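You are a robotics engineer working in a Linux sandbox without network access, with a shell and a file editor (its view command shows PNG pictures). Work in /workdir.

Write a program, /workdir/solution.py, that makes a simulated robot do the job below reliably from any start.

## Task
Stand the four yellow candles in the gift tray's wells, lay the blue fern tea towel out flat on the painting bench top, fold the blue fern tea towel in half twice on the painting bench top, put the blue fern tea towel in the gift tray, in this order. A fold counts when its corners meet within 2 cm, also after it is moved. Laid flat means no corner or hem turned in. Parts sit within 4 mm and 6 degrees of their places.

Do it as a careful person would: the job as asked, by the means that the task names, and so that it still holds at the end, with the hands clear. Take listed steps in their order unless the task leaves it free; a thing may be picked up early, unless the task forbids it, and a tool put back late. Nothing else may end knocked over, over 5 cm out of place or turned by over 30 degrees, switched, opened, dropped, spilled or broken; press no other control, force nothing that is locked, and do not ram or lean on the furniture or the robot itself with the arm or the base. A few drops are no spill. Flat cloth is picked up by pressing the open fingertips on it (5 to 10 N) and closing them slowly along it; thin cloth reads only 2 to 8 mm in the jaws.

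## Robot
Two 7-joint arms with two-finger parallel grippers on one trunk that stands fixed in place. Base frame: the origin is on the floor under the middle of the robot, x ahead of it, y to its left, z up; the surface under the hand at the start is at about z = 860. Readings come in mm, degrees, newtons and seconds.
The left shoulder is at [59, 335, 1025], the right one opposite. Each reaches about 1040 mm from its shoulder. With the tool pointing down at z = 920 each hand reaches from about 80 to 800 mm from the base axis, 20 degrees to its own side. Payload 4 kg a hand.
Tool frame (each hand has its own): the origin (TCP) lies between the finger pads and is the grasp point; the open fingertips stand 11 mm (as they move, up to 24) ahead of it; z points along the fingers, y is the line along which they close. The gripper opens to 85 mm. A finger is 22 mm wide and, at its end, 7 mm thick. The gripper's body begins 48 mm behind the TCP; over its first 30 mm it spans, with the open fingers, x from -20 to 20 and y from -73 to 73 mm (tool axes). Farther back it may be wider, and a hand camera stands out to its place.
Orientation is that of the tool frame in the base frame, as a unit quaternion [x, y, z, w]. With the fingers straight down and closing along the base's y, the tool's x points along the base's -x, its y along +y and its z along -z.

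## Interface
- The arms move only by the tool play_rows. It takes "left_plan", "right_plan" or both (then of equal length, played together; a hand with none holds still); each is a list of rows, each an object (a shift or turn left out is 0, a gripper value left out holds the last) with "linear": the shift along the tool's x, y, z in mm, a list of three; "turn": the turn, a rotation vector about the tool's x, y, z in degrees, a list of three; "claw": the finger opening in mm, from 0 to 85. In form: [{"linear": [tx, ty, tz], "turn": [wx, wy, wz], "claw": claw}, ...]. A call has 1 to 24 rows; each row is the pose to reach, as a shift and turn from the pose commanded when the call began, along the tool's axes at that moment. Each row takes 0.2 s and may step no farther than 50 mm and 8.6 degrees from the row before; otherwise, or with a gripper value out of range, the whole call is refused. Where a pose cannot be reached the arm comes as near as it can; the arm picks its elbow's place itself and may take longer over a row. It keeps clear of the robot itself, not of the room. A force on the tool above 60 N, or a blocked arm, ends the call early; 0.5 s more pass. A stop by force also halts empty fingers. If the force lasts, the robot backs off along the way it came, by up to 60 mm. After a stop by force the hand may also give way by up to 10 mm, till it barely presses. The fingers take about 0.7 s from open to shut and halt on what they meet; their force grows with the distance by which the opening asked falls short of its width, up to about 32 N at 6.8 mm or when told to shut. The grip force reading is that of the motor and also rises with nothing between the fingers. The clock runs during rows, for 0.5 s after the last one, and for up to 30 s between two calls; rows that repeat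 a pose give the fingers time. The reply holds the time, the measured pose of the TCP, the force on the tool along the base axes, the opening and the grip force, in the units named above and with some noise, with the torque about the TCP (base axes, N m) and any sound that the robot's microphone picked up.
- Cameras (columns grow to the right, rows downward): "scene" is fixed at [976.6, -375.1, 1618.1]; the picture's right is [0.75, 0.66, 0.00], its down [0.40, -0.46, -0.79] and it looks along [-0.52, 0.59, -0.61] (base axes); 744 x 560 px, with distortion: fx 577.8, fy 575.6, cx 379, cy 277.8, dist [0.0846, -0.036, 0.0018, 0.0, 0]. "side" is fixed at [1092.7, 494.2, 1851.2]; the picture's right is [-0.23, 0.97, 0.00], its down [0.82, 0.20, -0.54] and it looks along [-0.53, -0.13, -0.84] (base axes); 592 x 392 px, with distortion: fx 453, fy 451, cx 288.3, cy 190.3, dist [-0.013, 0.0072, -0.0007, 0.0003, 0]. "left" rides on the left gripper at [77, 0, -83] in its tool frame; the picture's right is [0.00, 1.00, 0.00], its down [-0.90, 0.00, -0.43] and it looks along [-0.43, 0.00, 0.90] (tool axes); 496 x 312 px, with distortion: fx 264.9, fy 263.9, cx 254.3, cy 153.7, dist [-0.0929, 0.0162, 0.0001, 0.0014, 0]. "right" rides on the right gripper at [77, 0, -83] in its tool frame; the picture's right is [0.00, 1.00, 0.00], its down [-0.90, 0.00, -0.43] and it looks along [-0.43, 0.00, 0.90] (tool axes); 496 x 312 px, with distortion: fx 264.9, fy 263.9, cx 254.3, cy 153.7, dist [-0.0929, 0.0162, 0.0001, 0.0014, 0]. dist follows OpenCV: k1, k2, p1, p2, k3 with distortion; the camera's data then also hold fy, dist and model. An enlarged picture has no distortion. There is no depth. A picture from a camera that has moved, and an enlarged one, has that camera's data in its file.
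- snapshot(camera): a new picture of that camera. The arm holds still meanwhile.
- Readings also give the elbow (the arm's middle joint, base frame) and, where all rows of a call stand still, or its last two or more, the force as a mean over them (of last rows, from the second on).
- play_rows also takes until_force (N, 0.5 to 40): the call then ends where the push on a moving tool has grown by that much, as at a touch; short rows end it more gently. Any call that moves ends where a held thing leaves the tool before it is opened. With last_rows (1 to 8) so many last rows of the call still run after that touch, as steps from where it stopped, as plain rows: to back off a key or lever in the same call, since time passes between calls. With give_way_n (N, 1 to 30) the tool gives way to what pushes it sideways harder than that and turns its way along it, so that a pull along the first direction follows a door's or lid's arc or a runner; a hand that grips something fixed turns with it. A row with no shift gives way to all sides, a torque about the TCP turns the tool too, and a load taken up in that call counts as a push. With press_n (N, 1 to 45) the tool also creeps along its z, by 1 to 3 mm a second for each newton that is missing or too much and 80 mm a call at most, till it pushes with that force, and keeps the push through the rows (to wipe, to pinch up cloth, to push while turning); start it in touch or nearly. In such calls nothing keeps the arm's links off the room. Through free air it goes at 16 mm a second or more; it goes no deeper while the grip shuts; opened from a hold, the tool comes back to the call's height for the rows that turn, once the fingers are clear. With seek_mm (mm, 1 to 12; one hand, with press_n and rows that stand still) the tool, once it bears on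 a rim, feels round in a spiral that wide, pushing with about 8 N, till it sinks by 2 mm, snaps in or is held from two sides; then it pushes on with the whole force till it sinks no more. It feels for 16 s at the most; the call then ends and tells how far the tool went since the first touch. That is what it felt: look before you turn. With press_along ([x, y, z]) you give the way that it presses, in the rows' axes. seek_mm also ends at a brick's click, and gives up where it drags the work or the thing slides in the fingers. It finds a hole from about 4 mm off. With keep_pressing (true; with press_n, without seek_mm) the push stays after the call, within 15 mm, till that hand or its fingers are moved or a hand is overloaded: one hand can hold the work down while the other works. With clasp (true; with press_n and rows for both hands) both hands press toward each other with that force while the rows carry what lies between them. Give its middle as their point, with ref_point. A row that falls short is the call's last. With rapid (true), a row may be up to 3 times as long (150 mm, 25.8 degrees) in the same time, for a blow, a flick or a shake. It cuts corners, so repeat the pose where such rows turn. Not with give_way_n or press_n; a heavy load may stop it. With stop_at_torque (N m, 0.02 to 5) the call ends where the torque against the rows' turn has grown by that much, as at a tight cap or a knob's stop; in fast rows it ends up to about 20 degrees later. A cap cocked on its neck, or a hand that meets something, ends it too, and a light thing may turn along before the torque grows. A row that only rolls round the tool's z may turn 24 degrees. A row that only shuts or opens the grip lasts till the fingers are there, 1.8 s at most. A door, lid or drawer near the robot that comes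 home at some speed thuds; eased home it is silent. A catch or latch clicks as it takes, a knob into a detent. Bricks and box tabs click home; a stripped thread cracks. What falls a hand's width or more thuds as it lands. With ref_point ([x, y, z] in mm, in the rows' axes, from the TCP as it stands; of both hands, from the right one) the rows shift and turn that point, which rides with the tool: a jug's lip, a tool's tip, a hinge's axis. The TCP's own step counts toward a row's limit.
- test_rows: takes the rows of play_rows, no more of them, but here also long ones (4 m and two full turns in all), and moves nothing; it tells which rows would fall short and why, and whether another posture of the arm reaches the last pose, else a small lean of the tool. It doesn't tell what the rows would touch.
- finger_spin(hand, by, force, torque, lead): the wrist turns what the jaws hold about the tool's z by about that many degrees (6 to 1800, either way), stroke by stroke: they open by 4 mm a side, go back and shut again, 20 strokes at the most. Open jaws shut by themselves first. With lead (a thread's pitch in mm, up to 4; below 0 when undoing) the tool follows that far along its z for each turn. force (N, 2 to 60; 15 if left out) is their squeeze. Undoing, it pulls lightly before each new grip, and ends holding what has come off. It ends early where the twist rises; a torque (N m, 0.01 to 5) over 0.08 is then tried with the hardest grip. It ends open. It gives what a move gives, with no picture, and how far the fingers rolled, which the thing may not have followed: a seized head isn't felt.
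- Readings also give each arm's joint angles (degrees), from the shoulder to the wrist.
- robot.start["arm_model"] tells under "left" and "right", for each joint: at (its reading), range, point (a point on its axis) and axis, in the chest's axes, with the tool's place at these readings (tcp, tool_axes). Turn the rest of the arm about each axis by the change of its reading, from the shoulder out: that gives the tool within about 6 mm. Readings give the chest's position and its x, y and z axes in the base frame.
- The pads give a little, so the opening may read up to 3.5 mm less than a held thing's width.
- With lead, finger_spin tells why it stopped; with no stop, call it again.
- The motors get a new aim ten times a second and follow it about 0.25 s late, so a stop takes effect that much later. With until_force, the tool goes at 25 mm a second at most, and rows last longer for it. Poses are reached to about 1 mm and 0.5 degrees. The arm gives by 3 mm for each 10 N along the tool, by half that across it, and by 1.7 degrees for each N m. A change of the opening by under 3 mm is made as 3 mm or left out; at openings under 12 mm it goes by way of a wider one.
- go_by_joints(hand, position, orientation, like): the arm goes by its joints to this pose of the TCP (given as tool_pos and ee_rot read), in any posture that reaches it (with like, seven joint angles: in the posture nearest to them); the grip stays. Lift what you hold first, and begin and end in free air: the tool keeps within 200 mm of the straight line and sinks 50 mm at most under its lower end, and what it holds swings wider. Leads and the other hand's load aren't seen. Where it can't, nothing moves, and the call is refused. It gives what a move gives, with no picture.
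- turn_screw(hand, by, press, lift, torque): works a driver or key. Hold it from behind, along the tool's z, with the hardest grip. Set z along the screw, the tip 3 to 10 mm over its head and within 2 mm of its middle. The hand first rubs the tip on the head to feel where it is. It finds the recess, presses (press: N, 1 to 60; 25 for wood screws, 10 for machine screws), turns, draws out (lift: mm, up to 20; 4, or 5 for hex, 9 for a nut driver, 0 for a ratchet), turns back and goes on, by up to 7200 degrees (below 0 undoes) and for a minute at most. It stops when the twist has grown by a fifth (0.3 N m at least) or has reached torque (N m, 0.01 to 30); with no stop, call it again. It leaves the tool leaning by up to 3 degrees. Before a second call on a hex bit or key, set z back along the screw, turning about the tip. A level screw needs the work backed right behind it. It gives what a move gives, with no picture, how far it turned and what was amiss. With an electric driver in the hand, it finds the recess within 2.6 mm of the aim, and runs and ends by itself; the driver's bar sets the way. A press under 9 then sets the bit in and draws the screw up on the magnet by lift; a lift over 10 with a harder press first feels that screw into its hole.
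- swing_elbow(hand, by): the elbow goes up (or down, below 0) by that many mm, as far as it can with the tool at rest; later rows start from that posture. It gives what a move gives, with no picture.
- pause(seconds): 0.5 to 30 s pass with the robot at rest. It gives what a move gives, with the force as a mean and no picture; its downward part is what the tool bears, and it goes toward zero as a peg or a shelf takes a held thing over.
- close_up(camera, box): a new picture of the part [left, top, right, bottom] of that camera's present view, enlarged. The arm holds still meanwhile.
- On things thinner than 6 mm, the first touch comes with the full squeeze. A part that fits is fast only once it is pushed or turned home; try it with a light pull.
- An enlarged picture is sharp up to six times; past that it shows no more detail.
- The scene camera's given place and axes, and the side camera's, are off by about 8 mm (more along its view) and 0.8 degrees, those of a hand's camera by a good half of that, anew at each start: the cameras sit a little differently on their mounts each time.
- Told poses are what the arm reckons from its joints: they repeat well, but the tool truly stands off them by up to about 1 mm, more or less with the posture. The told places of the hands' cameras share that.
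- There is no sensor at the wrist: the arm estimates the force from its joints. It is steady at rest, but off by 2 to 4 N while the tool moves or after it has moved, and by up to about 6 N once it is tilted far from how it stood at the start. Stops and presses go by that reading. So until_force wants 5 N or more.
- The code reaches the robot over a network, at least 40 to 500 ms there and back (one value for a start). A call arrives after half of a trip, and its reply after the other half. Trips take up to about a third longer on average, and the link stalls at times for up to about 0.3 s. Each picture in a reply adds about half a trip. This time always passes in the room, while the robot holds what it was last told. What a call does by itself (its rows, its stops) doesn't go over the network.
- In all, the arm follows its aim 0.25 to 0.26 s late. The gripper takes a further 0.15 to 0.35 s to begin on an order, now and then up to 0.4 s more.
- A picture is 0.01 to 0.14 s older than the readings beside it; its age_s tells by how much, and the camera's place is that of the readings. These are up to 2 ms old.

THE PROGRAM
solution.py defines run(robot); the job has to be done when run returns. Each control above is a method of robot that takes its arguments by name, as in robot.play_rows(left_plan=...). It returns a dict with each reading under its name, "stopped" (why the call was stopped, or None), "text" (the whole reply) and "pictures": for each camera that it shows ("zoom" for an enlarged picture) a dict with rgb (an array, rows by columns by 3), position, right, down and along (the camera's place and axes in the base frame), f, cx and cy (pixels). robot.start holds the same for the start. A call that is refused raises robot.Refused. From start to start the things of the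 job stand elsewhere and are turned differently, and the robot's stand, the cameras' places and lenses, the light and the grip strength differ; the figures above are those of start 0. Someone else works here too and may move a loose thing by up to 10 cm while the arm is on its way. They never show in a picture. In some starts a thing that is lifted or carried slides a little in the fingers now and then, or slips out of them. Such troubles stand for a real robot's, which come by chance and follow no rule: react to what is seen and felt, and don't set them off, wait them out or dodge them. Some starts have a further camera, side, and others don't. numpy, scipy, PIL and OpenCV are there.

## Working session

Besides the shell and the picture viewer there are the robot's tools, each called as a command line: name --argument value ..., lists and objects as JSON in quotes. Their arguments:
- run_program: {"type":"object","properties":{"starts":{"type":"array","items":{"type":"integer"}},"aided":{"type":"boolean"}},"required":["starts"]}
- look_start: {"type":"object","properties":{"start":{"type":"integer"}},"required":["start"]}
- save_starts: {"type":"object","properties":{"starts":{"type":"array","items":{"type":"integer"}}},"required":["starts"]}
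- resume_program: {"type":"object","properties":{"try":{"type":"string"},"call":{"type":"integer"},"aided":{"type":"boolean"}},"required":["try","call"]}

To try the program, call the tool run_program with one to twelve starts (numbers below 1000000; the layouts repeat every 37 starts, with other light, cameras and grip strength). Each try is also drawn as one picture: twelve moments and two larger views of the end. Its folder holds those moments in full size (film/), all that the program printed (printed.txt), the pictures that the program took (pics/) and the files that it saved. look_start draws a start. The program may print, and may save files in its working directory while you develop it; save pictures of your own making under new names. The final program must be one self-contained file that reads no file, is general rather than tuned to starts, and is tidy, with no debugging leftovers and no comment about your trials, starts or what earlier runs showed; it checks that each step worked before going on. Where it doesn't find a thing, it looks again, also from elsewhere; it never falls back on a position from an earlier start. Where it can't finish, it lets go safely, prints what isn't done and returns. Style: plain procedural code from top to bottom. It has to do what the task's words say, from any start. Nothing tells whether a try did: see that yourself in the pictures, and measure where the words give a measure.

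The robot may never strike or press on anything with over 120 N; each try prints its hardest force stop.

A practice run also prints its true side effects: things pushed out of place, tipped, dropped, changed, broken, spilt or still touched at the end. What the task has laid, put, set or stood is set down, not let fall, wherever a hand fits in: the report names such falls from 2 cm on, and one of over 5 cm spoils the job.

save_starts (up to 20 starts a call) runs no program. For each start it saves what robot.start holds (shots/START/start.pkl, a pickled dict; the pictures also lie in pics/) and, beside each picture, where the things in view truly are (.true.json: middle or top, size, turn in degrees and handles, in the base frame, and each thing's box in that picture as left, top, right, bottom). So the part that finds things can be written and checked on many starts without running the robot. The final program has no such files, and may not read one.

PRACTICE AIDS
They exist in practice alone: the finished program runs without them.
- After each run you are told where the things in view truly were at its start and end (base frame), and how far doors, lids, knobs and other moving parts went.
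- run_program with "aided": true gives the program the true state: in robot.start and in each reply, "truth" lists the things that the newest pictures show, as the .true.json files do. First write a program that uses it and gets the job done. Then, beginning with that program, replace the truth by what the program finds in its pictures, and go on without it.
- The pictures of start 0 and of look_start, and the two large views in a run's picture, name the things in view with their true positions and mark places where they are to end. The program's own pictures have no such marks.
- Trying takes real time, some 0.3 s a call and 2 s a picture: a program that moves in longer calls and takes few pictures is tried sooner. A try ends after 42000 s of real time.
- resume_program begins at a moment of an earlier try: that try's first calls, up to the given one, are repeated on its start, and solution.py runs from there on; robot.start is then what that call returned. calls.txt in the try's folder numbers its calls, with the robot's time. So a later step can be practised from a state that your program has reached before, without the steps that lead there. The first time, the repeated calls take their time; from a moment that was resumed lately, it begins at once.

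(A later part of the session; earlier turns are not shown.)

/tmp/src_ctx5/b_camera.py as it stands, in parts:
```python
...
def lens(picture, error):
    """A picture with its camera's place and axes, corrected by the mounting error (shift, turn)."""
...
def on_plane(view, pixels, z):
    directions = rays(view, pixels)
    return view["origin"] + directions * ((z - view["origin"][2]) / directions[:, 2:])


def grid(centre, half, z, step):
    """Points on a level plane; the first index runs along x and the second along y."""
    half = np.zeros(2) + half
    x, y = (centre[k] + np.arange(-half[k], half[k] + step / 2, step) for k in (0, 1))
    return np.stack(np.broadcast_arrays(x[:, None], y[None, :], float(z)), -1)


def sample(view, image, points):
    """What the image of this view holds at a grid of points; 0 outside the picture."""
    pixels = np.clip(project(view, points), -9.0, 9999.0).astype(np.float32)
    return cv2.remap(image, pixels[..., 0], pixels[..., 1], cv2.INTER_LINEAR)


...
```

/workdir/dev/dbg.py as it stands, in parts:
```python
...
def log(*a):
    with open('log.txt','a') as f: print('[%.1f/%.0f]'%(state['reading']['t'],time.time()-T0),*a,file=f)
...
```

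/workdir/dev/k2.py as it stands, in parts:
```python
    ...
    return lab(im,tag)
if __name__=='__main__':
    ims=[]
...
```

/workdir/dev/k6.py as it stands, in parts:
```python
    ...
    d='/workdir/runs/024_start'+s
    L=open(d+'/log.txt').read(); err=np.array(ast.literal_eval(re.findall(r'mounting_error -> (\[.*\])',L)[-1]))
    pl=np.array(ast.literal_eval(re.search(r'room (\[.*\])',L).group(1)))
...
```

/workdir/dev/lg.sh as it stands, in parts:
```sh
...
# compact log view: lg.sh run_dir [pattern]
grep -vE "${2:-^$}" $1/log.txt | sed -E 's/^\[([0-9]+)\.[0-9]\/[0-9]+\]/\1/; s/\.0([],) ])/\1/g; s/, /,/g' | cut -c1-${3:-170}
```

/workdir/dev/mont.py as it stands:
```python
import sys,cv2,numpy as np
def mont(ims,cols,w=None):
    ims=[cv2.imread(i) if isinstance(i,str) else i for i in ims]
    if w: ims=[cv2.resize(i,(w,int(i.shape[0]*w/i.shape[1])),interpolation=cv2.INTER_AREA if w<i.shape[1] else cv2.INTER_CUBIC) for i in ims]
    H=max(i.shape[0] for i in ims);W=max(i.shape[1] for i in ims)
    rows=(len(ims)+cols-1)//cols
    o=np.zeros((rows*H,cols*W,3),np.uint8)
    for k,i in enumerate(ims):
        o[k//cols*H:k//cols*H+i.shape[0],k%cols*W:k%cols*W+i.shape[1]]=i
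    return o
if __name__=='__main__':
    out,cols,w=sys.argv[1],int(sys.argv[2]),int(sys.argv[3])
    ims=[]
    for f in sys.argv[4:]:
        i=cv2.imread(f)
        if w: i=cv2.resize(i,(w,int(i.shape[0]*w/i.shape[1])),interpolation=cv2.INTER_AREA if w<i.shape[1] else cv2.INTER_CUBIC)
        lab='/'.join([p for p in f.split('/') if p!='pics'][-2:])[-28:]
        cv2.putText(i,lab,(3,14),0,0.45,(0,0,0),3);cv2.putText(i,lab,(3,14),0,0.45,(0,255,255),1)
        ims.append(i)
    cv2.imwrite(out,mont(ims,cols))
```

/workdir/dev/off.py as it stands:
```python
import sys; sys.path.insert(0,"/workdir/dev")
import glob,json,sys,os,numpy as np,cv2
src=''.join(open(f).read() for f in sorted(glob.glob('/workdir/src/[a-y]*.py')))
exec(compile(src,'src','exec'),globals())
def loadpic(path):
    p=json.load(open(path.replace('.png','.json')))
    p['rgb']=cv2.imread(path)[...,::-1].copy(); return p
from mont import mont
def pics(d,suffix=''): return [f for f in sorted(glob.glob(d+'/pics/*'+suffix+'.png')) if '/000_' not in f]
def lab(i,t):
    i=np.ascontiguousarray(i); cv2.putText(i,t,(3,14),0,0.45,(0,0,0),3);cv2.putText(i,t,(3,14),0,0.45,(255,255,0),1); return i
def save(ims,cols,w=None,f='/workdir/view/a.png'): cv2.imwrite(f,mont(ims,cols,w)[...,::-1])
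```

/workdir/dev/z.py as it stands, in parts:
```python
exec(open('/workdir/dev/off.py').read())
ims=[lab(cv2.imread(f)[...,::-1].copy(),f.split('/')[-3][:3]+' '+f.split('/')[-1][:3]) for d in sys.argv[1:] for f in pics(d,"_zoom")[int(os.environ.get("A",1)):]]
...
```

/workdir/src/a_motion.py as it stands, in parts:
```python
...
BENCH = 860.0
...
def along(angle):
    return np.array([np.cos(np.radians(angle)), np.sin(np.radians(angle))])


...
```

run_program --starts '[0,1,3,4,5,7,15,21,24,31,32,34]' --aided true

```text
start 0: the program crashed; ended at 459 s after 234 calls; force stops 0; side effects: none; picture: runs/036_start0/film.png
truly, at the start (base frame, mm): beeswax votive middle [327.0, 510.0, 878.0], turned 180.0 degrees; beeswax votive middle [416.0, 607.0, 898.0], turned -109.0 degrees; beeswax votive middle [465.0, 499.0, 877.0], turned -6.0 degrees; beeswax votive middle [542.0, 595.0, 898.0], turned -90.0 degrees; blue fern tea towel middle [425.0, 0.0, 880.0], its own corners [[314.0, -100.0, 863.0], [456.0, -58.0, 861.0], [541.0, 36.0, 868.0], [397.0, 70.0, 861.0]], 30% lying open; painting bench top top [740.0, 650.0, 860.0], turned -90.0 degrees; gift tray top [445.0, 797.0, 872.0], turned -90.0 degrees; wooden palette middle [680.0, -30.0, 862.0], turned -86.0 degrees; glass muller middle [730.0, 150.0, 910.0], turned 90.0 degrees; wet green brush middle [730.0, -221.0, 865.0], turned -89.0 degrees
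truly, at the end (base frame, mm): beeswax votive middle [475.0, 674.0, 902.0], turned -63.0 degrees; beeswax votive middle [416.0, 675.0, 902.0], turned -109.0 degrees; beeswax votive middle [359.0, 675.0, 902.0], turned 43.0 degrees; beeswax votive middle [531.0, 675.0, 902.0], turned -90.0 degrees; blue fern tea towel middle [514.0, 305.0, 866.0], its own corners [[612.0, 362.0, 867.0], [608.0, 315.0, 861.0], [608.0, 337.0, 862.0], [597.0, 345.0, 863.0]], 27% lying open; painting bench top top [740.0, 650.0, 860.0], turned -90.0 degrees; gift tray top [445.0, 796.0, 872.0], turned -90.0 degrees; gift tray middle [445.0, 769.0, 881.0], turned -90.0 degrees; gift parts board middle [445.0, 730.0, 864.0], turned -90.0 degrees; wide priming brush middle [711.0, 850.0, 866.0], turned -92.0 degrees; blue handled flat brush middle [711.0, 921.0, 866.0], turned -87.0 degrees
Traceback (most recent call last):
  File "solution.py", line 1421, in run
    pack_towel(robot)
    ~~~~~~~~~~^^^^^^^
  File "solution.py", line 1391, in pack_towel
    (near, way), stage = fold_lengthwise(robot, *lay_flat(robot)), "strip"
                                                 ~~~~~~~~^^^^^^^
  File "solution.py", line 1224, in lay_flat
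    let_go = drag(robot, towel, corners, let_go, stalls < 2 and (slides == 0 or slides < 2 and towel["open"] > 0.56))
  File "solution.py", line 1506, in w
    def w(*a,**k): log('DO',n); return f(*a,**k)
                                       ~^^^^^^^^
  File "solution.py", line 1064, in drag
    for way, lifted in [(toward_tray, True)] + [(1.0, False), (-1.0, False)] * may_slide:
                                               ~~~~~~~~~~~~~~~~~~~~~~~~~~~~~~^~~~~~~~~~~
TypeError: can't multiply sequence by non-int of type 'numpy.bool'

start 1: the program ran to its end; ended at 456 s after 211 calls; force stops 0; side effects: none; picture: runs/036_start1/film.png
truly, at the start (base frame, mm): beeswax votive middle [398.0, -155.0, 898.0], turned -90.0 degrees; beeswax votive middle [461.0, -189.0, 898.0], turned 91.0 degrees; beeswax votive middle [528.0, -155.0, 898.0], turned -90.0 degrees; beeswax votive middle [598.0, -247.0, 877.0], turned 6.0 degrees; blue fern tea towel middle [489.0, -724.0, 879.0], its own corners [[371.0, -814.0, 862.0], [522.0, -774.0, 861.0], [620.0, -722.0, 861.0], [423.0, -663.0, 863.0]], 32% lying open; painting bench top top [790.0, -100.0, 860.0], turned -90.0 degrees; gift tray top [495.0, 47.0, 872.0], turned -90.0 degrees; gift tray middle [495.0, 20.0, 881.0], turned -90.0 degrees; gift parts board middle [495.0, -20.0, 864.0], turned -90.0 degrees
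truly, at the end (base frame, mm): beeswax votive middle [410.0, -71.0, 902.0], turned -89.0 degrees; beeswax votive middle [467.0, -70.0, 902.0], turned 91.0 degrees; beeswax votive middle [525.0, -70.0, 902.0], turned -89.0 degrees; beeswax votive middle [584.0, -70.0, 902.0], turned 133.0 degrees; blue fern tea towel middle [495.0, 44.0, 881.0], its own corners [[399.0, 106.0, 878.0], [395.0, 104.0, 880.0], [392.0, 91.0, 873.0], [521.0, 58.0, 874.0]], 25% lying open; painting bench top top [790.0, -100.0, 860.0], turned -90.0 degrees; gift tray top [495.0, 49.0, 872.0], turned -90.0 degrees; gift tray middle [495.0, 22.0, 881.0], turned -90.0 degrees; gift parts board middle [495.0, -20.0, 864.0], turned -90.0 degrees; wide priming brush middle [761.0, 100.0, 866.0], turned -92.0 degrees; yellow t-shirt middle [691.0, 420.0, 892.0], its own corners (two of the hem, then the upper outer ends) [[636.0, 382.0, 861.0], [675.0, 404.0, 861.0], [772.0, 372.0, 865.0], [653.0, 511.0, 861.0]], the middle of its top edge [768.0, 467.0, 869.0], 23% lying open; blue handled flat brush middle [761.0, 171.0, 866.0], turned -87.0 degrees; separated paint bottle middle [830.0, 600.0, 908.0], turned 90.0 degrees; separated paint bottle middle [830.0, 530.0, 908.0], turned 90.0 degrees; red filbert brush middle [770.0, 241.0, 865.0], turned -90.0 degrees

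start 3: the program crashed; ended at 342 s after 200 calls; force stops 0; side effects: none; picture: runs/036_start3/film.png
truly, at the start (base frame, mm): beeswax votive middle [424.0, -195.0, 877.0], turned 179.0 degrees; beeswax votive middle [484.0, -117.0, 898.0], turned 124.0 degrees; beeswax votive middle [577.0, -105.0, 898.0], turned -90.0 degrees; beeswax votive middle [720.0, -121.0, 877.0], turned 87.0 degrees; blue fern tea towel middle [535.0, -701.0, 879.0], its own corners [[470.0, -791.0, 865.0], [549.0, -733.0, 861.0], [615.0, -731.0, 862.0], [501.0, -623.0, 861.0]], 26% lying open; painting bench top top [840.0, -50.0, 860.0], turned -90.0 degrees; gift tray top [545.0, 97.0, 872.0], turned -90.0 degrees; yellow t-shirt middle [742.0, 470.0, 892.0], its own corners (two of the hem, then the upper outer ends) [[686.0, 432.0, 861.0], [726.0, 453.0, 861.0], [822.0, 422.0, 865.0], [703.0, 561.0, 861.0]], the middle of its top edge [818.0, 517.0, 869.0], 23% lying open
truly, at the end (base frame, mm): beeswax votive middle [574.0, -21.0, 902.0], turned -157.0 degrees; beeswax votive middle [459.0, -21.0, 902.0], turned 124.0 degrees; beeswax votive middle [517.0, -21.0, 902.0], turned -85.0 degrees; beeswax votive middle [632.0, -20.0, 902.0], turned 68.0 degrees; blue fern tea towel middle [570.0, -359.0, 866.0], its own corners [[397.0, -448.0, 864.0], [517.0, -535.0, 861.0], [610.0, -383.0, 863.0], [610.0, -229.0, 861.0]], 59% lying open; painting bench top top [840.0, -50.0, 860.0], turned -90.0 degrees; gift tray top [545.0, 98.0, 872.0], turned -90.0 degrees; gift tray middle [546.0, 71.0, 881.0], turned -90.0 degrees; gift parts board middle [545.0, 30.0, 864.0], turned -90.0 degrees; blue handled flat brush middle [811.0, 221.0, 866.0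], turned -87.0 degrees; wide priming brush middle [811.0, 150.0, 866.0], turned -92.0 degrees
Traceback (most recent call last):
  File "solution.py", line 1421, in run
    pack_towel(robot)
    ~~~~~~~~~~^^^^^^^
  File "solution.py", line 1391, in pack_towel
    (near, way), stage = fold_lengthwise(robot, *lay_flat(robot)), "strip"
                                                 ~~~~~~~~^^^^^^^
  File "solution.py", line 1224, in lay_flat
    let_go = drag(robot, towel, corners, let_go, stalls < 2 and (slides == 0 or slides < 2 and towel["open"] > 0.56))
  File "solution.py", line 1506, in w
    def w(*a,**k): log('DO',n); return f(*a,**k)
                                       ~^^^^^^^^
  File "solution.py", line 1064, in drag
    for way, lifted in [(toward_tray, True)] + [(1.0, False), (-1.0, False)] * may_slide:
                                               ~~~~~~~~~~~~~~~~~~~~~~~~~~~~~~^~~~~~~~~~~
TypeError: can't multiply sequence by non-int of type 'numpy.bool'

start 4: the program crashed; ended at 403 s after 195 calls; force stops 0; side effects: none; picture: runs/036_start4/film.png
truly, at the start (base frame, mm): beeswax votive middle [410.0, 633.0, 898.0], turned -95.0 degrees; beeswax votive middle [462.0, 645.0, 898.0], turned -90.0 degrees; beeswax votive middle [527.0, 645.0, 898.0], turned -90.0 degrees; beeswax votive middle [586.0, 552.0, 878.0], turned -179.0 degrees; blue fern tea towel middle [498.0, 73.0, 876.0], its own corners [[380.0, -13.0, 863.0], [539.0, 14.0, 861.0], [640.0, 82.0, 861.0], [456.0, 198.0, 861.0]], 36% lying open; painting bench top top [790.0, 700.0, 860.0], turned -90.0 degrees; gift tray top [495.0, 847.0, 872.0], turned -90.0 degrees; gift parts board middle [495.0, 780.0, 864.0], turned -90.0 degrees; wooden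 palette middle [730.0, 20.0, 862.0], turned -86.0 degrees; gift tray middle [495.0, 820.0, 881.0], turned -90.0 degrees
truly, at the end (base frame, mm): beeswax votive middle [408.0, 729.0, 902.0], turned -95.0 degrees; beeswax votive middle [467.0, 729.0, 902.0], turned -85.0 degrees; beeswax votive middle [523.0, 729.0, 902.0], turned -90.0 degrees; beeswax votive middle [582.0, 729.0, 902.0], turned -118.0 degrees; blue fern tea towel middle [404.0, 86.0, 860.0], its own corners [[320.0, 147.0, 844.0], [324.0, 146.0, 838.0], [330.0, 142.0, 836.0], [334.0, 139.0, 829.0]], 26% lying open; painting bench top top [790.0, 700.0, 860.0], turned -90.0 degrees; gift tray top [495.0, 848.0, 872.0], turned -90.0 degrees
truly, parts that move: brush spinner crank turns from 0 (shut) to 360 (open) degrees: -0 at the start, -0 to -0 on the way, -0 at the end; brush spinner chuck turns from 0 (shut) to 360 (open) degrees: -0 at the start, -0 to -0 on the way, -0 at the end
Traceback (most recent call last):
  File "solution.py", line 1421, in run
    pack_towel(robot)
    ~~~~~~~~~~^^^^^^^
  File "solution.py", line 1403, in pack_towel
    near, way = put_in_tray(robot, hand, scoop(robot, hand, np.array([state["edge"], point[1]])))
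                                         ~~~~~^^^^^^^^^^^^^^^^^^^^^^^^^^^^^^^^^^^^^^^^^^^^^^^^^^
  File "solution.py", line 1531, in scoop
    y=_sc(robot,hand,p); gs('  hanging',[hand]); return y
  File "solution.py", line 1506, in w
    def w(*a,**k): log('DO',n); return f(*a,**k)
                                       ~^^^^^^^^
  File "solution.py", line 1349, in scoop
    move(robot, {hand: [lower_tip(65.0, -46.0, 85.0), lower_tip(25.0, -46.0, 85.0)]}, speed=150.0)
    ~~~~^^^^^^^^^^^^^^^^^^^^^^^^^^^^^^^^^^^^^^^^^^^^^^^^^^^^^^^^^^^^^^^^^^^^^^^^^^^^^^^^^^^^^^^^^^
  File "solution.py", line 1512, in move
    r=_mv(robot,paths,*a,**k)
  File "solution.py", line 1476, in move
    try: return _move(robot,paths,*a,**k)
                ~~~~~^^^^^^^^^^^^^^^^^^^^
  File "solution.py", line 173, in move
    stopped = keep(robot.play_rows(**plans, **options))["stopped"]
                   ~~~~~~~~~~~~~~~^^^^^^^^^^^^^^^^^^^^
Refused: row 10 steps farther than a row can; nothing moved

start 5: the program ran to its end; ended at 517 s after 255 calls; force stops 0; side effects: none; picture: runs/036_start5/film.png
truly, at the start (base frame, mm): beeswax votive middle [575.0, 100.0, 877.0], turned -176.0 degrees; beeswax votive middle [562.0, 195.0, 898.0], turned -90.0 degrees; beeswax votive middle [479.0, 179.0, 898.0], turned 120.0 degrees; beeswax votive middle [655.0, 187.0, 898.0], turned -18.0 degrees; blue fern tea towel middle [581.0, -353.0, 876.0], its own corners [[459.0, -447.0, 863.0], [607.0, -407.0, 861.0], [716.0, -371.0, 863.0], [573.0, -252.0, 861.0]], 33% lying open; painting bench top top [890.0, 250.0, 860.0], turned -90.0 degrees; gift tray top [595.0, 397.0, 872.0], turned -90.0 degrees
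truly, at the end (base frame, mm): beeswax votive middle [624.0, 277.0, 902.0], turned -125.0 degrees; beeswax votive middle [567.0, 277.0, 902.0], turned -90.0 degrees; beeswax votive middle [509.0, 277.0, 902.0], turned 120.0 degrees; beeswax votive middle [683.0, 278.0, 902.0], turned -18.0 degrees; blue fern tea towel middle [595.0, 395.0, 878.0], its own corners [[506.0, 466.0, 878.0], [524.0, 452.0, 873.0], [527.0, 452.0, 876.0], [534.0, 443.0, 873.0]], 26% lying open; painting bench top top [890.0, 250.0, 860.0], turned -90.0 degrees; gift tray top [595.0, 397.0, 872.0], turned -90.0 degrees; gift tray middle [595.0, 370.0, 881.0], turned -90.0 degrees; gift parts board middle [595.0, 330.0, 864.0], turned -90.0 degrees; wide priming brush middle [861.0, 450.0, 866.0], turned -92.0 degrees; blue handled flat brush middle [861.0, 521.0, 866.0], turned -87.0 degrees
truly, parts that move: painting bench top right drawer slides from 0 (shut) to 601 (open) mm: 0 at the start, 0 to 0 on the way, 0 at the end; painting bench top left drawer slides from 0 (shut) to 601 (open) mm: 0 at the start, 0 to 0 on the way, 0 at the end; painting bench bottom right drawer slides from 0 (shut) to 601 (open) mm: 0 at the start, 0 to 0 on the way, 0 at the end; painting bench bottom left drawer slides from 0 (shut) to 601 (open) mm: 0 at the start, 0 to 0 on the way, 0 at the end; painting bench top far right drawer slides from 0 (shut) to 601 (open) mm: 0 at the start, 0 to 0 on the way, 0 at the end; painting bench bottom far right drawer slides from 0 (shut) to 601 (open) mm: 0 at the start, 0 to 0 on the way, 0 at the end

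start 7: the program ran to its end; ended at 394 s after 198 calls; force stops 0; side effects: none; picture: runs/036_start7/film.png
truly, at the start (base frame, mm): beeswax votive middle [498.0, 145.0, 898.0], turned -90.0 degrees; beeswax votive middle [573.0, 56.0, 877.0], turned 179.0 degrees; beeswax votive middle [627.0, 145.0, 898.0], turned -90.0 degrees; beeswax votive middle [709.0, 160.0, 898.0], turned -91.0 degrees; blue fern tea towel middle [577.0, -419.0, 877.0], its own corners [[519.0, -523.0, 879.0], [602.0, -489.0, 861.0], [725.0, -375.0, 861.0], [550.0, -344.0, 861.0]], 34% lying open; painting bench top top [890.0, 200.0, 860.0], turned -90.0 degrees; gift tray top [595.0, 347.0, 872.0], turned -90.0 degrees; gift tray middle [595.0, 320.0, 881.0], turned -90.0 degrees; gift parts board middle [595.0, 280.0, 864.0], turned -90.0 degrees
truly, at the end (base frame, mm): beeswax votive middle [507.0, 224.0, 902.0], turned -91.0 degrees; beeswax votive middle [567.0, 224.0, 902.0], turned -43.0 degrees; beeswax votive middle [625.0, 227.0, 902.0], turned -90.0 degrees; beeswax votive middle [683.0, 225.0, 902.0], turned -90.0 degrees; blue fern tea towel middle [592.0, 337.0, 877.0], its own corners [[498.0, 391.0, 876.0], [592.0, 306.0, 877.0], [515.0, 407.0, 873.0], [540.0, 396.0, 875.0]], 26% lying open; painting bench top top [890.0, 200.0, 860.0], turned -90.0 degrees; gift tray top [595.0, 346.0, 872.0], turned -90.0 degrees; gift tray middle [595.0, 319.0, 881.0], turned -90.0 degrees; gift parts board middle [595.0, 280.0, 864.0], turned -90.0 degrees; wide priming brush middle [861.0, 400.0, 866.0], turned -92.0 degrees; blue handled flat brush middle [861.0, 471.0, 866.0], turned -87.0 degrees

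start 15: the program crashed; ended at 353 s after 161 calls; force stops 0; side effects: none; picture: runs/036_start15/film.png
truly, at the start (base frame, mm): beeswax votive middle [383.0, 360.0, 877.0], turned 2.0 degrees; beeswax votive middle [473.0, 433.0, 898.0], turned -136.0 degrees; beeswax votive middle [527.0, 445.0, 898.0], turned -90.0 degrees; beeswax votive middle [596.0, 421.0, 898.0], turned 151.0 degrees; blue fern tea towel middle [487.0, -89.0, 883.0], its own corners [[417.0, -192.0, 863.0], [541.0, -139.0, 861.0], [614.0, -91.0, 861.0], [465.0, -22.0, 896.0]], 23% lying open; painting bench top top [790.0, 500.0, 860.0], turned -90.0 degrees; gift tray top [495.0, 647.0, 872.0], turned -90.0 degrees; gift parts board middle [495.0, 580.0, 864.0], turned -90.0 degrees; gift tray middle [495.0, 620.0, 881.0], turned -90.0 degrees
truly, at the end (base frame, mm): beeswax votive middle [407.0, 528.0, 902.0], turned 60.0 degrees; beeswax votive middle [466.0, 528.0, 902.0], turned -135.0 degrees; beeswax votive middle [524.0, 529.0, 902.0], turned -90.0 degrees; beeswax votive middle [583.0, 529.0, 902.0], turned 152.0 degrees; blue fern tea towel middle [461.0, 243.0, 869.0], its own corners [[326.0, 288.0, 813.0], [411.0, 65.0, 862.0], [570.0, 178.0, 861.0], [461.0, 358.0, 880.0]], 50% lying open; painting bench top top [790.0, 500.0, 860.0], turned -90.0 degrees; gift tray top [495.0, 648.0, 872.0], turned -90.0 degrees; gift tray middle [495.0, 621.0, 881.0], turned -90.0 degrees; gift parts board middle [495.0, 580.0, 864.0], turned -90.0 degrees; blue handled flat brush middle [761.0, 771.0, 866.0], turned -87.0 degrees; wide priming brush middle [761.0, 700.0, 866.0], turned -92.0 degrees; yellow t-shirt middle [691.0, 1020.0, 892.0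], its own corners (two of the hem, then the upper outer ends) [[635.0, 982.0, 861.0], [675.0, 1004.0, 861.0], [772.0, 972.0, 865.0], [653.0, 1111.0, 861.0]], the middle of its top edge [768.0, 1067.0, 869.0], 23% lying open; red filbert brush middle [770.0, 841.0, 865.0], turned -90.0 degrees
Traceback (most recent call last):
  File "solution.py", line 1421, in run
    pack_towel(robot)
    ~~~~~~~~~~^^^^^^^
  File "solution.py", line 1391, in pack_towel
    (near, way), stage = fold_lengthwise(robot, *lay_flat(robot)), "strip"
                                                 ~~~~~~~~^^^^^^^
  File "solution.py", line 1224, in lay_flat
    let_go = drag(robot, towel, corners, let_go, stalls < 2 and (slides == 0 or slides < 2 and towel["open"] > 0.56))
  File "solution.py", line 1506, in w
    def w(*a,**k): log('DO',n); return f(*a,**k)
                                       ~^^^^^^^^
  File "solution.py", line 1064, in drag
    for way, lifted in [(toward_tray, True)] + [(1.0, False), (-1.0, False)] * may_slide:
                                               ~~~~~~~~~~~~~~~~~~~~~~~~~~~~~~^~~~~~~~~~~
TypeError: can't multiply sequence by non-int of type 'numpy.bool'

start 21: the program crashed; ended at 196 s after 97 calls; force stops 0; side effects: none; picture: runs/036_start21/film.png
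truly, at the start (base frame, mm): beeswax votive middle [379.0, 348.0, 898.0], turned -177.0 degrees; beeswax votive middle [463.0, 345.0, 898.0], turned -90.0 degrees; beeswax votive middle [527.0, 345.0, 898.0], turned -90.0 degrees; beeswax votive middle [603.0, 342.0, 898.0], turned -123.0 degrees; blue fern tea towel middle [482.0, -242.0, 879.0], its own corners [[366.0, -335.0, 863.0], [508.0, -308.0, 861.0], [597.0, -256.0, 861.0], [414.0, -185.0, 861.0]], 30% lying open; painting bench top top [790.0, 400.0, 860.0], turned -90.0 degrees; gift tray top [495.0, 547.0, 872.0], turned -90.0 degrees; gift parts board middle [495.0, 480.0, 864.0], turned -90.0 degrees; gift tray middle [495.0, 520.0, 881.0], turned -90.0 degrees; glass muller middle [780.0, -100.0, 910.0], turned 90.0 degrees
truly, at the end (base frame, mm): beeswax votive middle [409.0, 426.0, 902.0], turned -176.0 degrees; beeswax votive middle [467.0, 426.0, 902.0], turned -90.0 degrees; beeswax votive middle [525.0, 427.0, 902.0], turned -91.0 degrees; beeswax votive middle [583.0, 426.0, 902.0], turned -123.0 degrees; blue fern tea towel middle [469.0, 64.0, 869.0], its own corners [[506.0, -136.0, 862.0], [585.0, -22.0, 867.0], [497.0, 239.0, 861.0], [353.0, 40.0, 873.0]], 62% lying open; painting bench top top [790.0, 400.0, 860.0], turned -90.0 degrees; gift tray top [495.0, 547.0, 872.0], turned -90.0 degrees; gift tray middle [495.0, 520.0, 881.0], turned -90.0 degrees; gift parts board middle [495.0, 480.0, 864.0], turned -90.0 degrees; wide priming brush middle [761.0, 600.0, 866.0], turned -92.0 degrees; blue handled flat brush middle [761.0, 671.0, 866.0], turned -87.0 degrees; red filbert brush middle [770.0, 741.0, 865.0], turned -90.0 degrees
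Traceback (most recent call last):
  File "solution.py", line 1421, in run
    pack_towel(robot)
    ~~~~~~~~~~^^^^^^^
  File "solution.py", line 1391, in pack_towel
    (near, way), stage = fold_lengthwise(robot, *lay_flat(robot)), "strip"
                                                 ~~~~~~~~^^^^^^^
  File "solution.py", line 1224, in lay_flat
    let_go = drag(robot, towel, corners, let_go, stalls < 2 and (slides == 0 or slides < 2 and towel["open"] > 0.56))
  File "solution.py", line 1506, in w
    def w(*a,**k): log('DO',n); return f(*a,**k)
                                       ~^^^^^^^^
  File "solution.py", line 1064, in drag
    for way, lifted in [(toward_tray, True)] + [(1.0, False), (-1.0, False)] * may_slide:
                                               ~~~~~~~~~~~~~~~~~~~~~~~~~~~~~~^~~~~~~~~~~
TypeError: can't multiply sequence by non-int of type 'numpy.bool'

start 24: the program crashed; ended at 526 s after 235 calls; force stops 0; side effects: none; picture: runs/036_start24/film.png
truly, at the start (base frame, mm): beeswax votive middle [448.0, 195.0, 898.0], turned -90.0 degrees; beeswax votive middle [513.0, 195.0, 898.0], turned -90.0 degrees; beeswax votive middle [573.0, 186.0, 898.0], turned 26.0 degrees; beeswax votive middle [642.0, 195.0, 898.0], turned -90.0 degrees; blue fern tea towel middle [544.0, -331.0, 876.0], its own corners [[481.0, -452.0, 866.0], [566.0, -389.0, 861.0], [671.0, -320.0, 867.0], [471.0, -259.0, 867.0]], 31% lying open; painting bench top top [840.0, 250.0, 860.0], turned -90.0 degrees; gift tray top [545.0, 397.0, 872.0], turned -90.0 degrees
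truly, at the end (base frame, mm): beeswax votive middle [458.0, 278.0, 902.0], turned -89.0 degrees; beeswax votive middle [518.0, 278.0, 902.0], turned -90.0 degrees; beeswax votive middle [574.0, 278.0, 902.0], turned 27.0 degrees; beeswax votive middle [632.0, 278.0, 902.0], turned -89.0 degrees; blue fern tea towel middle [592.0, -282.0, 867.0], its own corners [[696.0, -301.0, 869.0], [679.0, -290.0, 871.0], [694.0, -256.0, 863.0], [694.0, -289.0, 863.0]], 25% lying open; painting bench top top [840.0, 250.0, 860.0], turned -90.0 degrees; gift tray top [545.0, 397.0, 872.0], turned -90.0 degrees; gift tray middle [545.0, 370.0, 881.0], turned -90.0 degrees; gift parts board middle [545.0, 330.0, 864.0], turned -90.0 degrees; wide priming brush middle [811.0, 450.0, 866.0], turned -92.0 degrees; blue handled flat brush middle [811.0, 521.0, 866.0], turned -87.0 degrees
Traceback (most recent call last):
  File "solution.py", line 1421, in run
    pack_towel(robot)
    ~~~~~~~~~~^^^^^^^
  File "solution.py", line 1391, in pack_towel
    (near, way), stage = fold_lengthwise(robot, *lay_flat(robot)), "strip"
                                                 ~~~~~~~~^^^^^^^
  File "solution.py", line 1224, in lay_flat
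    let_go = drag(robot, towel, corners, let_go, stalls < 2 and (slides == 0 or slides < 2 and towel["open"] > 0.56))
  File "solution.py", line 1506, in w
    def w(*a,**k): log('DO',n); return f(*a,**k)
                                       ~^^^^^^^^
  File "solution.py", line 1064, in drag
    for way, lifted in [(toward_tray, True)] + [(1.0, False), (-1.0, False)] * may_slide:
                                               ~~~~~~~~~~~~~~~~~~~~~~~~~~~~~~^~~~~~~~~~~
TypeError: can't multiply sequence by non-int of type 'numpy.bool'

start 31: the program crashed; ended at 464 s after 212 calls; force stops 0; side effects: none; picture: runs/036_start31/film.png
truly, at the start (base frame, mm): beeswax votive middle [347.0, 595.0, 898.0], turned -90.0 degrees; beeswax votive middle [419.0, 561.0, 898.0], turned -78.0 degrees; beeswax votive middle [477.0, 595.0, 898.0], turned -90.0 degrees; beeswax votive middle [620.0, 603.0, 877.0], turned -89.0 degrees; blue fern tea towel middle [435.0, 48.0, 881.0], its own corners [[327.0, -41.0, 861.0], [464.0, 10.0, 861.0], [540.0, 64.0, 934.0], [337.0, 95.0, 861.0]], 27% lying open; painting bench top top [740.0, 650.0, 860.0], turned -90.0 degrees; gift tray top [445.0, 797.0, 872.0], turned -90.0 degrees; gift parts board middle [445.0, 730.0, 864.0], turned -90.0 degrees; gift tray middle [445.0, 770.0, 881.0], turned -90.0 degrees; wooden palette middle [680.0, -30.0, 862.0], turned -86.0 degrees; glass muller middle [730.0, 150.0, 910.0], turned 90.0 degrees
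truly, at the end (base frame, mm): beeswax votive middle [359.0, 678.0, 902.0], turned -90.0 degrees; beeswax votive middle [417.0, 679.0, 902.0], turned -78.0 degrees; beeswax votive middle [475.0, 679.0, 902.0], turned -90.0 degrees; beeswax votive middle [532.0, 679.0, 902.0], turned -12.0 degrees; blue fern tea towel middle [485.0, 273.0, 869.0], its own corners [[404.0, 378.0, 861.0], [401.0, 289.0, 868.0], [516.0, 326.0, 864.0], [516.0, 323.0, 867.0]], 26% lying open; painting bench top top [740.0, 650.0, 860.0], turned -90.0 degrees; gift tray top [445.0, 798.0, 872.0], turned -90.0 degrees; gift tray middle [445.0, 771.0, 881.0], turned -90.0 degrees; gift parts board middle [445.0, 730.0, 864.0], turned -90.0 degrees; wide priming brush middle [711.0, 850.0, 866.0], turned -92.0 degrees; blue handled flat brush middle [711.0, 921.0, 866.0], turned -87.0 degrees
truly, parts that move: painting bench top right drawer slides from 0 (shut) to 601 (open) mm: 0 at the start, 0 to 0 on the way, 0 at the end; painting bench top left drawer slides from 0 (shut) to 601 (open) mm: 0 at the start, 0 to 0 on the way, 0 at the end; painting bench bottom right drawer slides from 0 (shut) to 601 (open) mm: 0 at the start, 0 to 0 on the way, 0 at the end; painting bench bottom left drawer slides from 0 (shut) to 601 (open) mm: 0 at the start, 0 to 0 on the way, 0 at the end; painting bench top far right drawer slides from 0 (shut) to 601 (open) mm: 0 at the start, 0 to 0 on the way, 0 at the end; painting bench bottom far right drawer slides from 0 (shut) to 601 (open) mm: 0 at the start, 0 to 0 on the way, 0 at the end; brush spinner crank turns from 0 (shut) to 360 (open) degrees: -0 at the start, -0 to -0 on the way, -0 at the end
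Traceback (most recent call last):
  File "solution.py", line 1421, in run
    pack_towel(robot)
    ~~~~~~~~~~^^^^^^^
  File "solution.py", line 1391, in pack_towel
    (near, way), stage = fold_lengthwise(robot, *lay_flat(robot)), "strip"
                                                 ~~~~~~~~^^^^^^^
  File "solution.py", line 1224, in lay_flat
    let_go = drag(robot, towel, corners, let_go, stalls < 2 and (slides == 0 or slides < 2 and towel["open"] > 0.56))
  File "solution.py", line 1506, in w
    def w(*a,**k): log('DO',n); return f(*a,**k)
                                       ~^^^^^^^^
  File "solution.py", line 1064, in drag
    for way, lifted in [(toward_tray, True)] + [(1.0, False), (-1.0, False)] * may_slide:
                                               ~~~~~~~~~~~~~~~~~~~~~~~~~~~~~~^~~~~~~~~~~
TypeError: can't multiply sequence by non-int of type 'numpy.bool'

start 32: the program crashed; ended at 268 s after 132 calls; force stops 0; side effects: none; picture: runs/036_start32/film.png
truly, at the start (base frame, mm): beeswax votive middle [421.0, 309.0, 898.0], turned 58.0 degrees; beeswax votive middle [513.0, 295.0, 898.0], turned -90.0 degrees; beeswax votive middle [577.0, 295.0, 898.0], turned -90.0 degrees; beeswax votive middle [642.0, 295.0, 898.0], turned -90.0 degrees; blue fern tea towel middle [538.0, -281.0, 877.0], its own corners [[464.0, -372.0, 863.0], [582.0, -339.0, 861.0], [641.0, -303.0, 870.0], [527.0, -194.0, 864.0]], 24% lying open; painting bench top top [840.0, 350.0, 860.0], turned -90.0 degrees; gift tray top [545.0, 497.0, 872.0], turned -90.0 degrees; gift parts board middle [545.0, 430.0, 864.0], turned -90.0 degrees; gift tray middle [545.0, 470.0, 881.0], turned -90.0 degrees; glass muller middle [830.0, -150.0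, 910.0], turned 90.0 degrees
truly, at the end (base frame, mm): beeswax votive middle [458.0, 379.0, 902.0], turned 60.0 degrees; beeswax votive middle [516.0, 379.0, 902.0], turned -89.0 degrees; beeswax votive middle [574.0, 379.0, 902.0], turned -89.0 degrees; beeswax votive middle [633.0, 379.0, 902.0], turned -111.0 degrees; blue fern tea towel middle [672.0, 36.0, 868.0], its own corners [[599.0, -63.0, 861.0], [649.0, -163.0, 862.0], [577.0, 54.0, 861.0], [677.0, 194.0, 868.0]], 42% lying open; painting bench top top [840.0, 350.0, 860.0], turned -90.0 degrees; gift tray top [545.0, 498.0, 872.0], turned -90.0 degrees; gift tray middle [545.0, 471.0, 881.0], turned -90.0 degrees; gift parts board middle [545.0, 430.0, 864.0], turned -90.0 degrees; wide priming brush middle [811.0, 550.0, 866.0], turned -92.0 degrees; blue handled flat brush middle [811.0, 621.0, 866.0], turned -87.0 degrees
Traceback (most recent call last):
  File "solution.py", line 1421, in run
    pack_towel(robot)
    ~~~~~~~~~~^^^^^^^
  File "solution.py", line 1391, in pack_towel
    (near, way), stage = fold_lengthwise(robot, *lay_flat(robot)), "strip"
                                                 ~~~~~~~~^^^^^^^
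  File "solution.py", line 1224, in lay_flat
    let_go = drag(robot, towel, corners, let_go, stalls < 2 and (slides == 0 or slides < 2 and towel["open"] > 0.56))
  File "solution.py", line 1506, in w
    def w(*a,**k): log('DO',n); return f(*a,**k)
                                       ~^^^^^^^^
  File "solution.py", line 1064, in drag
    for way, lifted in [(toward_tray, True)] + [(1.0, False), (-1.0, False)] * may_slide:
                                               ~~~~~~~~~~~~~~~~~~~~~~~~~~~~~~^~~~~~~~~~~
TypeError: can't multiply sequence by non-int of type 'numpy.bool'

start 34: the program crashed; ended at 245 s after 141 calls; force stops 0; side effects: none; picture: runs/036_start34/film.png
truly, at the start (base frame, mm): beeswax votive middle [447.0, 195.0, 898.0], turned -90.0 degrees; beeswax votive middle [512.0, 195.0, 898.0], turned -90.0 degrees; beeswax votive middle [577.0, 195.0, 898.0], turned -90.0 degrees; beeswax votive middle [629.0, 169.0, 898.0], turned 72.0 degrees; blue fern tea towel middle [542.0, -368.0, 878.0], its own corners [[464.0, -474.0, 861.0], [569.0, -424.0, 861.0], [673.0, -362.0, 861.0], [469.0, -266.0, 861.0]], 32% lying open; painting bench top top [840.0, 250.0, 860.0], turned -90.0 degrees; gift tray top [545.0, 397.0, 872.0], turned -90.0 degrees; gift parts board middle [545.0, 330.0, 864.0], turned -90.0 degrees; gift tray middle [545.0, 370.0, 881.0], turned -90.0 degrees
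truly, at the end (base frame, mm): beeswax votive middle [459.0, 279.0, 902.0], turned -89.0 degrees; beeswax votive middle [518.0, 279.0, 902.0], turned -91.0 degrees; beeswax votive middle [575.0, 280.0, 902.0], turned -90.0 degrees; beeswax votive middle [634.0, 280.0, 902.0], turned 72.0 degrees; blue fern tea towel middle [561.0, -87.0, 870.0], its own corners [[374.0, -156.0, 862.0], [544.0, -266.0, 864.0], [696.0, -91.0, 861.0], [576.0, 97.0, 861.0]], 62% lying open; painting bench top top [840.0, 250.0, 860.0], turned -90.0 degrees; gift tray top [545.0, 398.0, 872.0], turned -90.0 degrees; gift tray middle [546.0, 371.0, 881.0], turned -90.0 degrees; gift parts board middle [545.0, 330.0, 864.0], turned -90.0 degrees; wide priming brush middle [811.0, 450.0, 866.0], turned -92.0 degrees; blue handled flat brush middle [811.0, 521.0, 866.0], turned -87.0 degrees
Traceback (most recent call last):
  File "solution.py", line 1421, in run
    pack_towel(robot)
    ~~~~~~~~~~^^^^^^^
  File "solution.py", line 1391, in pack_towel
    (near, way), stage = fold_lengthwise(robot, *lay_flat(robot)), "strip"
                                                 ~~~~~~~~^^^^^^^
  File "solution.py", line 1224, in lay_flat
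    let_go = drag(robot, towel, corners, let_go, stalls < 2 and (slides == 0 or slides < 2 and towel["open"] > 0.56))
  File "solution.py", line 1506, in w
    def w(*a,**k): log('DO',n); return f(*a,**k)
                                       ~^^^^^^^^
  File "solution.py", line 1064, in drag
    for way, lifted in [(toward_tray, True)] + [(1.0, False), (-1.0, False)] * may_slide:
                                               ~~~~~~~~~~~~~~~~~~~~~~~~~~~~~~^~~~~~~~~~~
TypeError: can't multiply sequence by non-int of type 'numpy.bool'
```

```bash
cd /workdir && cat > dev/seq.py <<'EOF'
# seq.py run_dir... : plan views of every towel look with true corners (digits) and next pinch points
exec(open('/workdir/dev/off.py').read())
import re,ast
def looks(d):
    L=open(d+'/log.txt').read().split('\n'); out=[]
    for l in L:
        if ' SEE ' in l:
            out.append({'t':l[1:l.index('.')],'pinch':[],'note':''})
            if '[' in l[8:]: out[-1]['err']=np.array(ast.literal_eval(l[l.index('[',8):l.rindex(']')+1])); out[-1]['level']=float(l.split()[-1])
        elif out and ' corners ' in l and 'Q' not in out[-1]:
            out[-1]['Q']=ast.literal_eval(l[l.index('[[' ):l.index(']]')+2]); out[-1]['open']=l.split('open ')[1].split()[0]
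        elif out and ' pinch ' in l:
            out[-1]['pinch']+=[(h,float(x),float(y),float(a)) for h,x,y,a in re.findall(r'(left|right):\(\[([-\d.]+), ([-\d.]+)\],([-\d.]+)',l)]
        elif out and 'PRINT' in l: out[-1]['note']+=' !'+l.split('again:')[-1][4:20]
        elif out and ' DO ' in l: out[-1]['note']+=' '+l.split()[-1][:6]
        elif out and 'lifted' in l: out[-1]['note']+='^'
        elif out and (' spread ' in l or ' pairs ' in l): out[-1]['note']+=' ('+l.split(None,2)[2]+')'
    return out
def zooms(d):
    ks=looks(d); return list(zip(pics(d,'_zoom')[-len(ks):],ks)) if ks else []
def plan(f,k,half=(200,260),step=1.7,err=np.zeros(6)):
    v=lens(loadpic(f),k.get('err',err)); H,W=v['rgb'].shape[:2]
    c=on_plane(v,[[W/2,H/2]],BENCH)[0]; P=grid(c,half,k.get('level',862),step)
    im=np.ascontiguousarray(sample(v,v['rgb'],P)[::-1,::-1]); H,W=im.shape[:2]
    px=lambda p:(int(W-1-(p[1]-P[0,0,1])/step),int(H-1-(p[0]-P[0,0,0])/step))
    for i,q in enumerate(k.get('Q',[])): cv2.putText(im,str(i),tuple(np.add(px(q),(-4,4)).tolist()),0,0.4,(255,60,60),1)
    for h,x,y,a in k['pinch']:
        p=np.array([x,y]); cv2.line(im,px(p-20*along(a+90)),px(p+20*along(a+90)),(0,255,0) if h=='left' else (255,0,255),2)
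    cv2.putText(im,k['note'],(1,H-4),0,0.42,(0,0,0),3);cv2.putText(im,k['note'],(1,H-4),0,0.42,(255,255,255),1)
    return lab(im,'%s t%s %s'%(f.split('/')[-3][9:],k['t'],k.get('open')))
if __name__=='__main__':
    rows=[]; n=int(os.environ.get('N',9)); step=float(os.environ.get('STEPMM',3))
    for d in sys.argv[1:]:
        d,_,sl=d.partition('@')
        rows+=[plan(f,k,step=step,half=(175,250)) for f,k in eval('zooms(d)[%s]'%(sl or ':'))]
    save(rows,n)
EOF
N=10 STEPMM=3.1 python3 dev/seq.py $(for s in 0 1 3 4 5 7 15 21 24 31 32 34; do echo runs/036_start$s; done); for s in 0 1 3 4 5 7 15 21 24 31 32 34; do echo "== $s"; grep -E "PRINT|STOP|SHORT|untwist|under|wells|hanging|room" runs/036_start$s/log.txt | sed -E 's/^\[([0-9]+)\.[0-9]\/[0-9]+\]/\1/' | cut -c1-150; done
```

```text
== 0
106 PRINT Beginning a candle again: the candle has been moved
127 STOP stopped in row 14 (left hand): the held thing left the tool; the commanded pose is now the
127 PRINT Beginning a candle again: stopped in row 14 (left hand): the held thing left the tool; the commanded pose is now the measured one
232 room [460.3, 42.5]
248 untwist right [15.7, 27.2, 68.1, 62.9, -26.0, 104.6, -7.2] [-20.1, 19.2, 1.6, 61.5, -0.7, 99.2, -28.8]
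== 1
159 PRINT Beginning a candle again: the candle has been moved
202 room [508.6, -421.4]
425   under r z7 gap 24.1 gf 0 F[2, 0, 2]
430   hanging r z260 gap 3.6 gf 24 F[0, 0, -2]
434   wells None
== 3
79 PRINT Beginning a candle again: the candle does not go into its well
319 room [554.5, -370.9]
== 4
27 PRINT Beginning a candle again: the candle has been moved
160 room [508.1, 97.2]
166 untwist right [69.9, 38.1, 67.5, 29.8, -33.0, 110.4, -30.9] [60.1, 33.7, 26.1, 28.5, -3.2, 107.6, -40.7]
392 untwist left [-27.8, -43.8, -79.7, 134.1, -2.9, 24.5, 31.9] [-27.8, -43.8, -79.7, 134.1, -2.9, 24.5, 31.9]
== 5
27 PRINT Beginning a candle again: the candle has been moved
154 room [607.8, -73.8]
162 untwist right [40.7, 18.1, 71.7, 63.7, -25.0, 93.8, 22.0] [-13.5, 12.3, -12.2, 61.3, 2.1, 89.9, 2.0]
494   under l z8 gap 23.7 gf 0 F[-1, 0, 4]
499   hanging l z257 gap 3.6 gf 39 F[0, 1, 0]
501   wells None
== 7
176 room [610.6, -126.6]
183 untwist right [30.6, 20.4, 71.1, 61.4, -29.8, 95.6, 29.7] [-14.8, 13.4, -3.9, 59.8, -2.6, 89.7, 10.8]
358   under l z6 gap 24.0 gf 0 F[1, 1, 2]
367   hanging l z260 gap 4.1 gf 29 F[-2, 0, 1]
370   wells None
393 untwist left [-50.1, 28.2, -78.4, 83.8, 35.6, 75.0, -27.9] [12.0, 11.2, 16.6, 85.7, -4.3, 66.7, 5.1]
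== 15
180 SHORT {left:(([383.9, 350.1, 950.0],None,None,None),([666.0, 330.0, 955.0],0.00,0.00,None),([666.0, 330.0, 955.0],0.00,[82.0, 0.0],None),([666.0, 
180 PRINT Beginning a candle again: the left hand fell short
295 room [510.7, 0.0]
315 untwist left [119.2, -34.5, 98.1, 63.1, -144.2, -107.7, 123.2] [-20.0, 19.1, 1.2, 61.6, -0.8, 99.4, -28.8]
327 untwist right [-7.2, 33.6, 61.3, 49.7, -31.0, 109.4, 2.5] [-30.3, 27.4, 5.7, 48.5, -2.7, 103.9, -15.6]
== 21
159 room [512.2, 0.0]
== 24
35 PRINT Beginning a candle again: the candle has been moved
258 room [561.1, -69.6]
== 31
178 room [459.8, 49.0]
185 untwist right [88.2, 28.1, 66.1, 49.0, -18.0, 102.2, -34.6] [69.3, 21.8, 21.4, 48.2, 5.2, 100.3, -48.7]
== 32
56 PRINT Beginning a candle again: the candle has been moved
144 room [559.3, 0.0]
152 untwist right [60.7, 11.3, 69.9, 69.1, -13.0, 89.9, 5.4] [-0.8, 7.7, -10.3, 67.0, 3.5, 88.8, -8.7]
== 34
213 room [558.8, -70.6]
```

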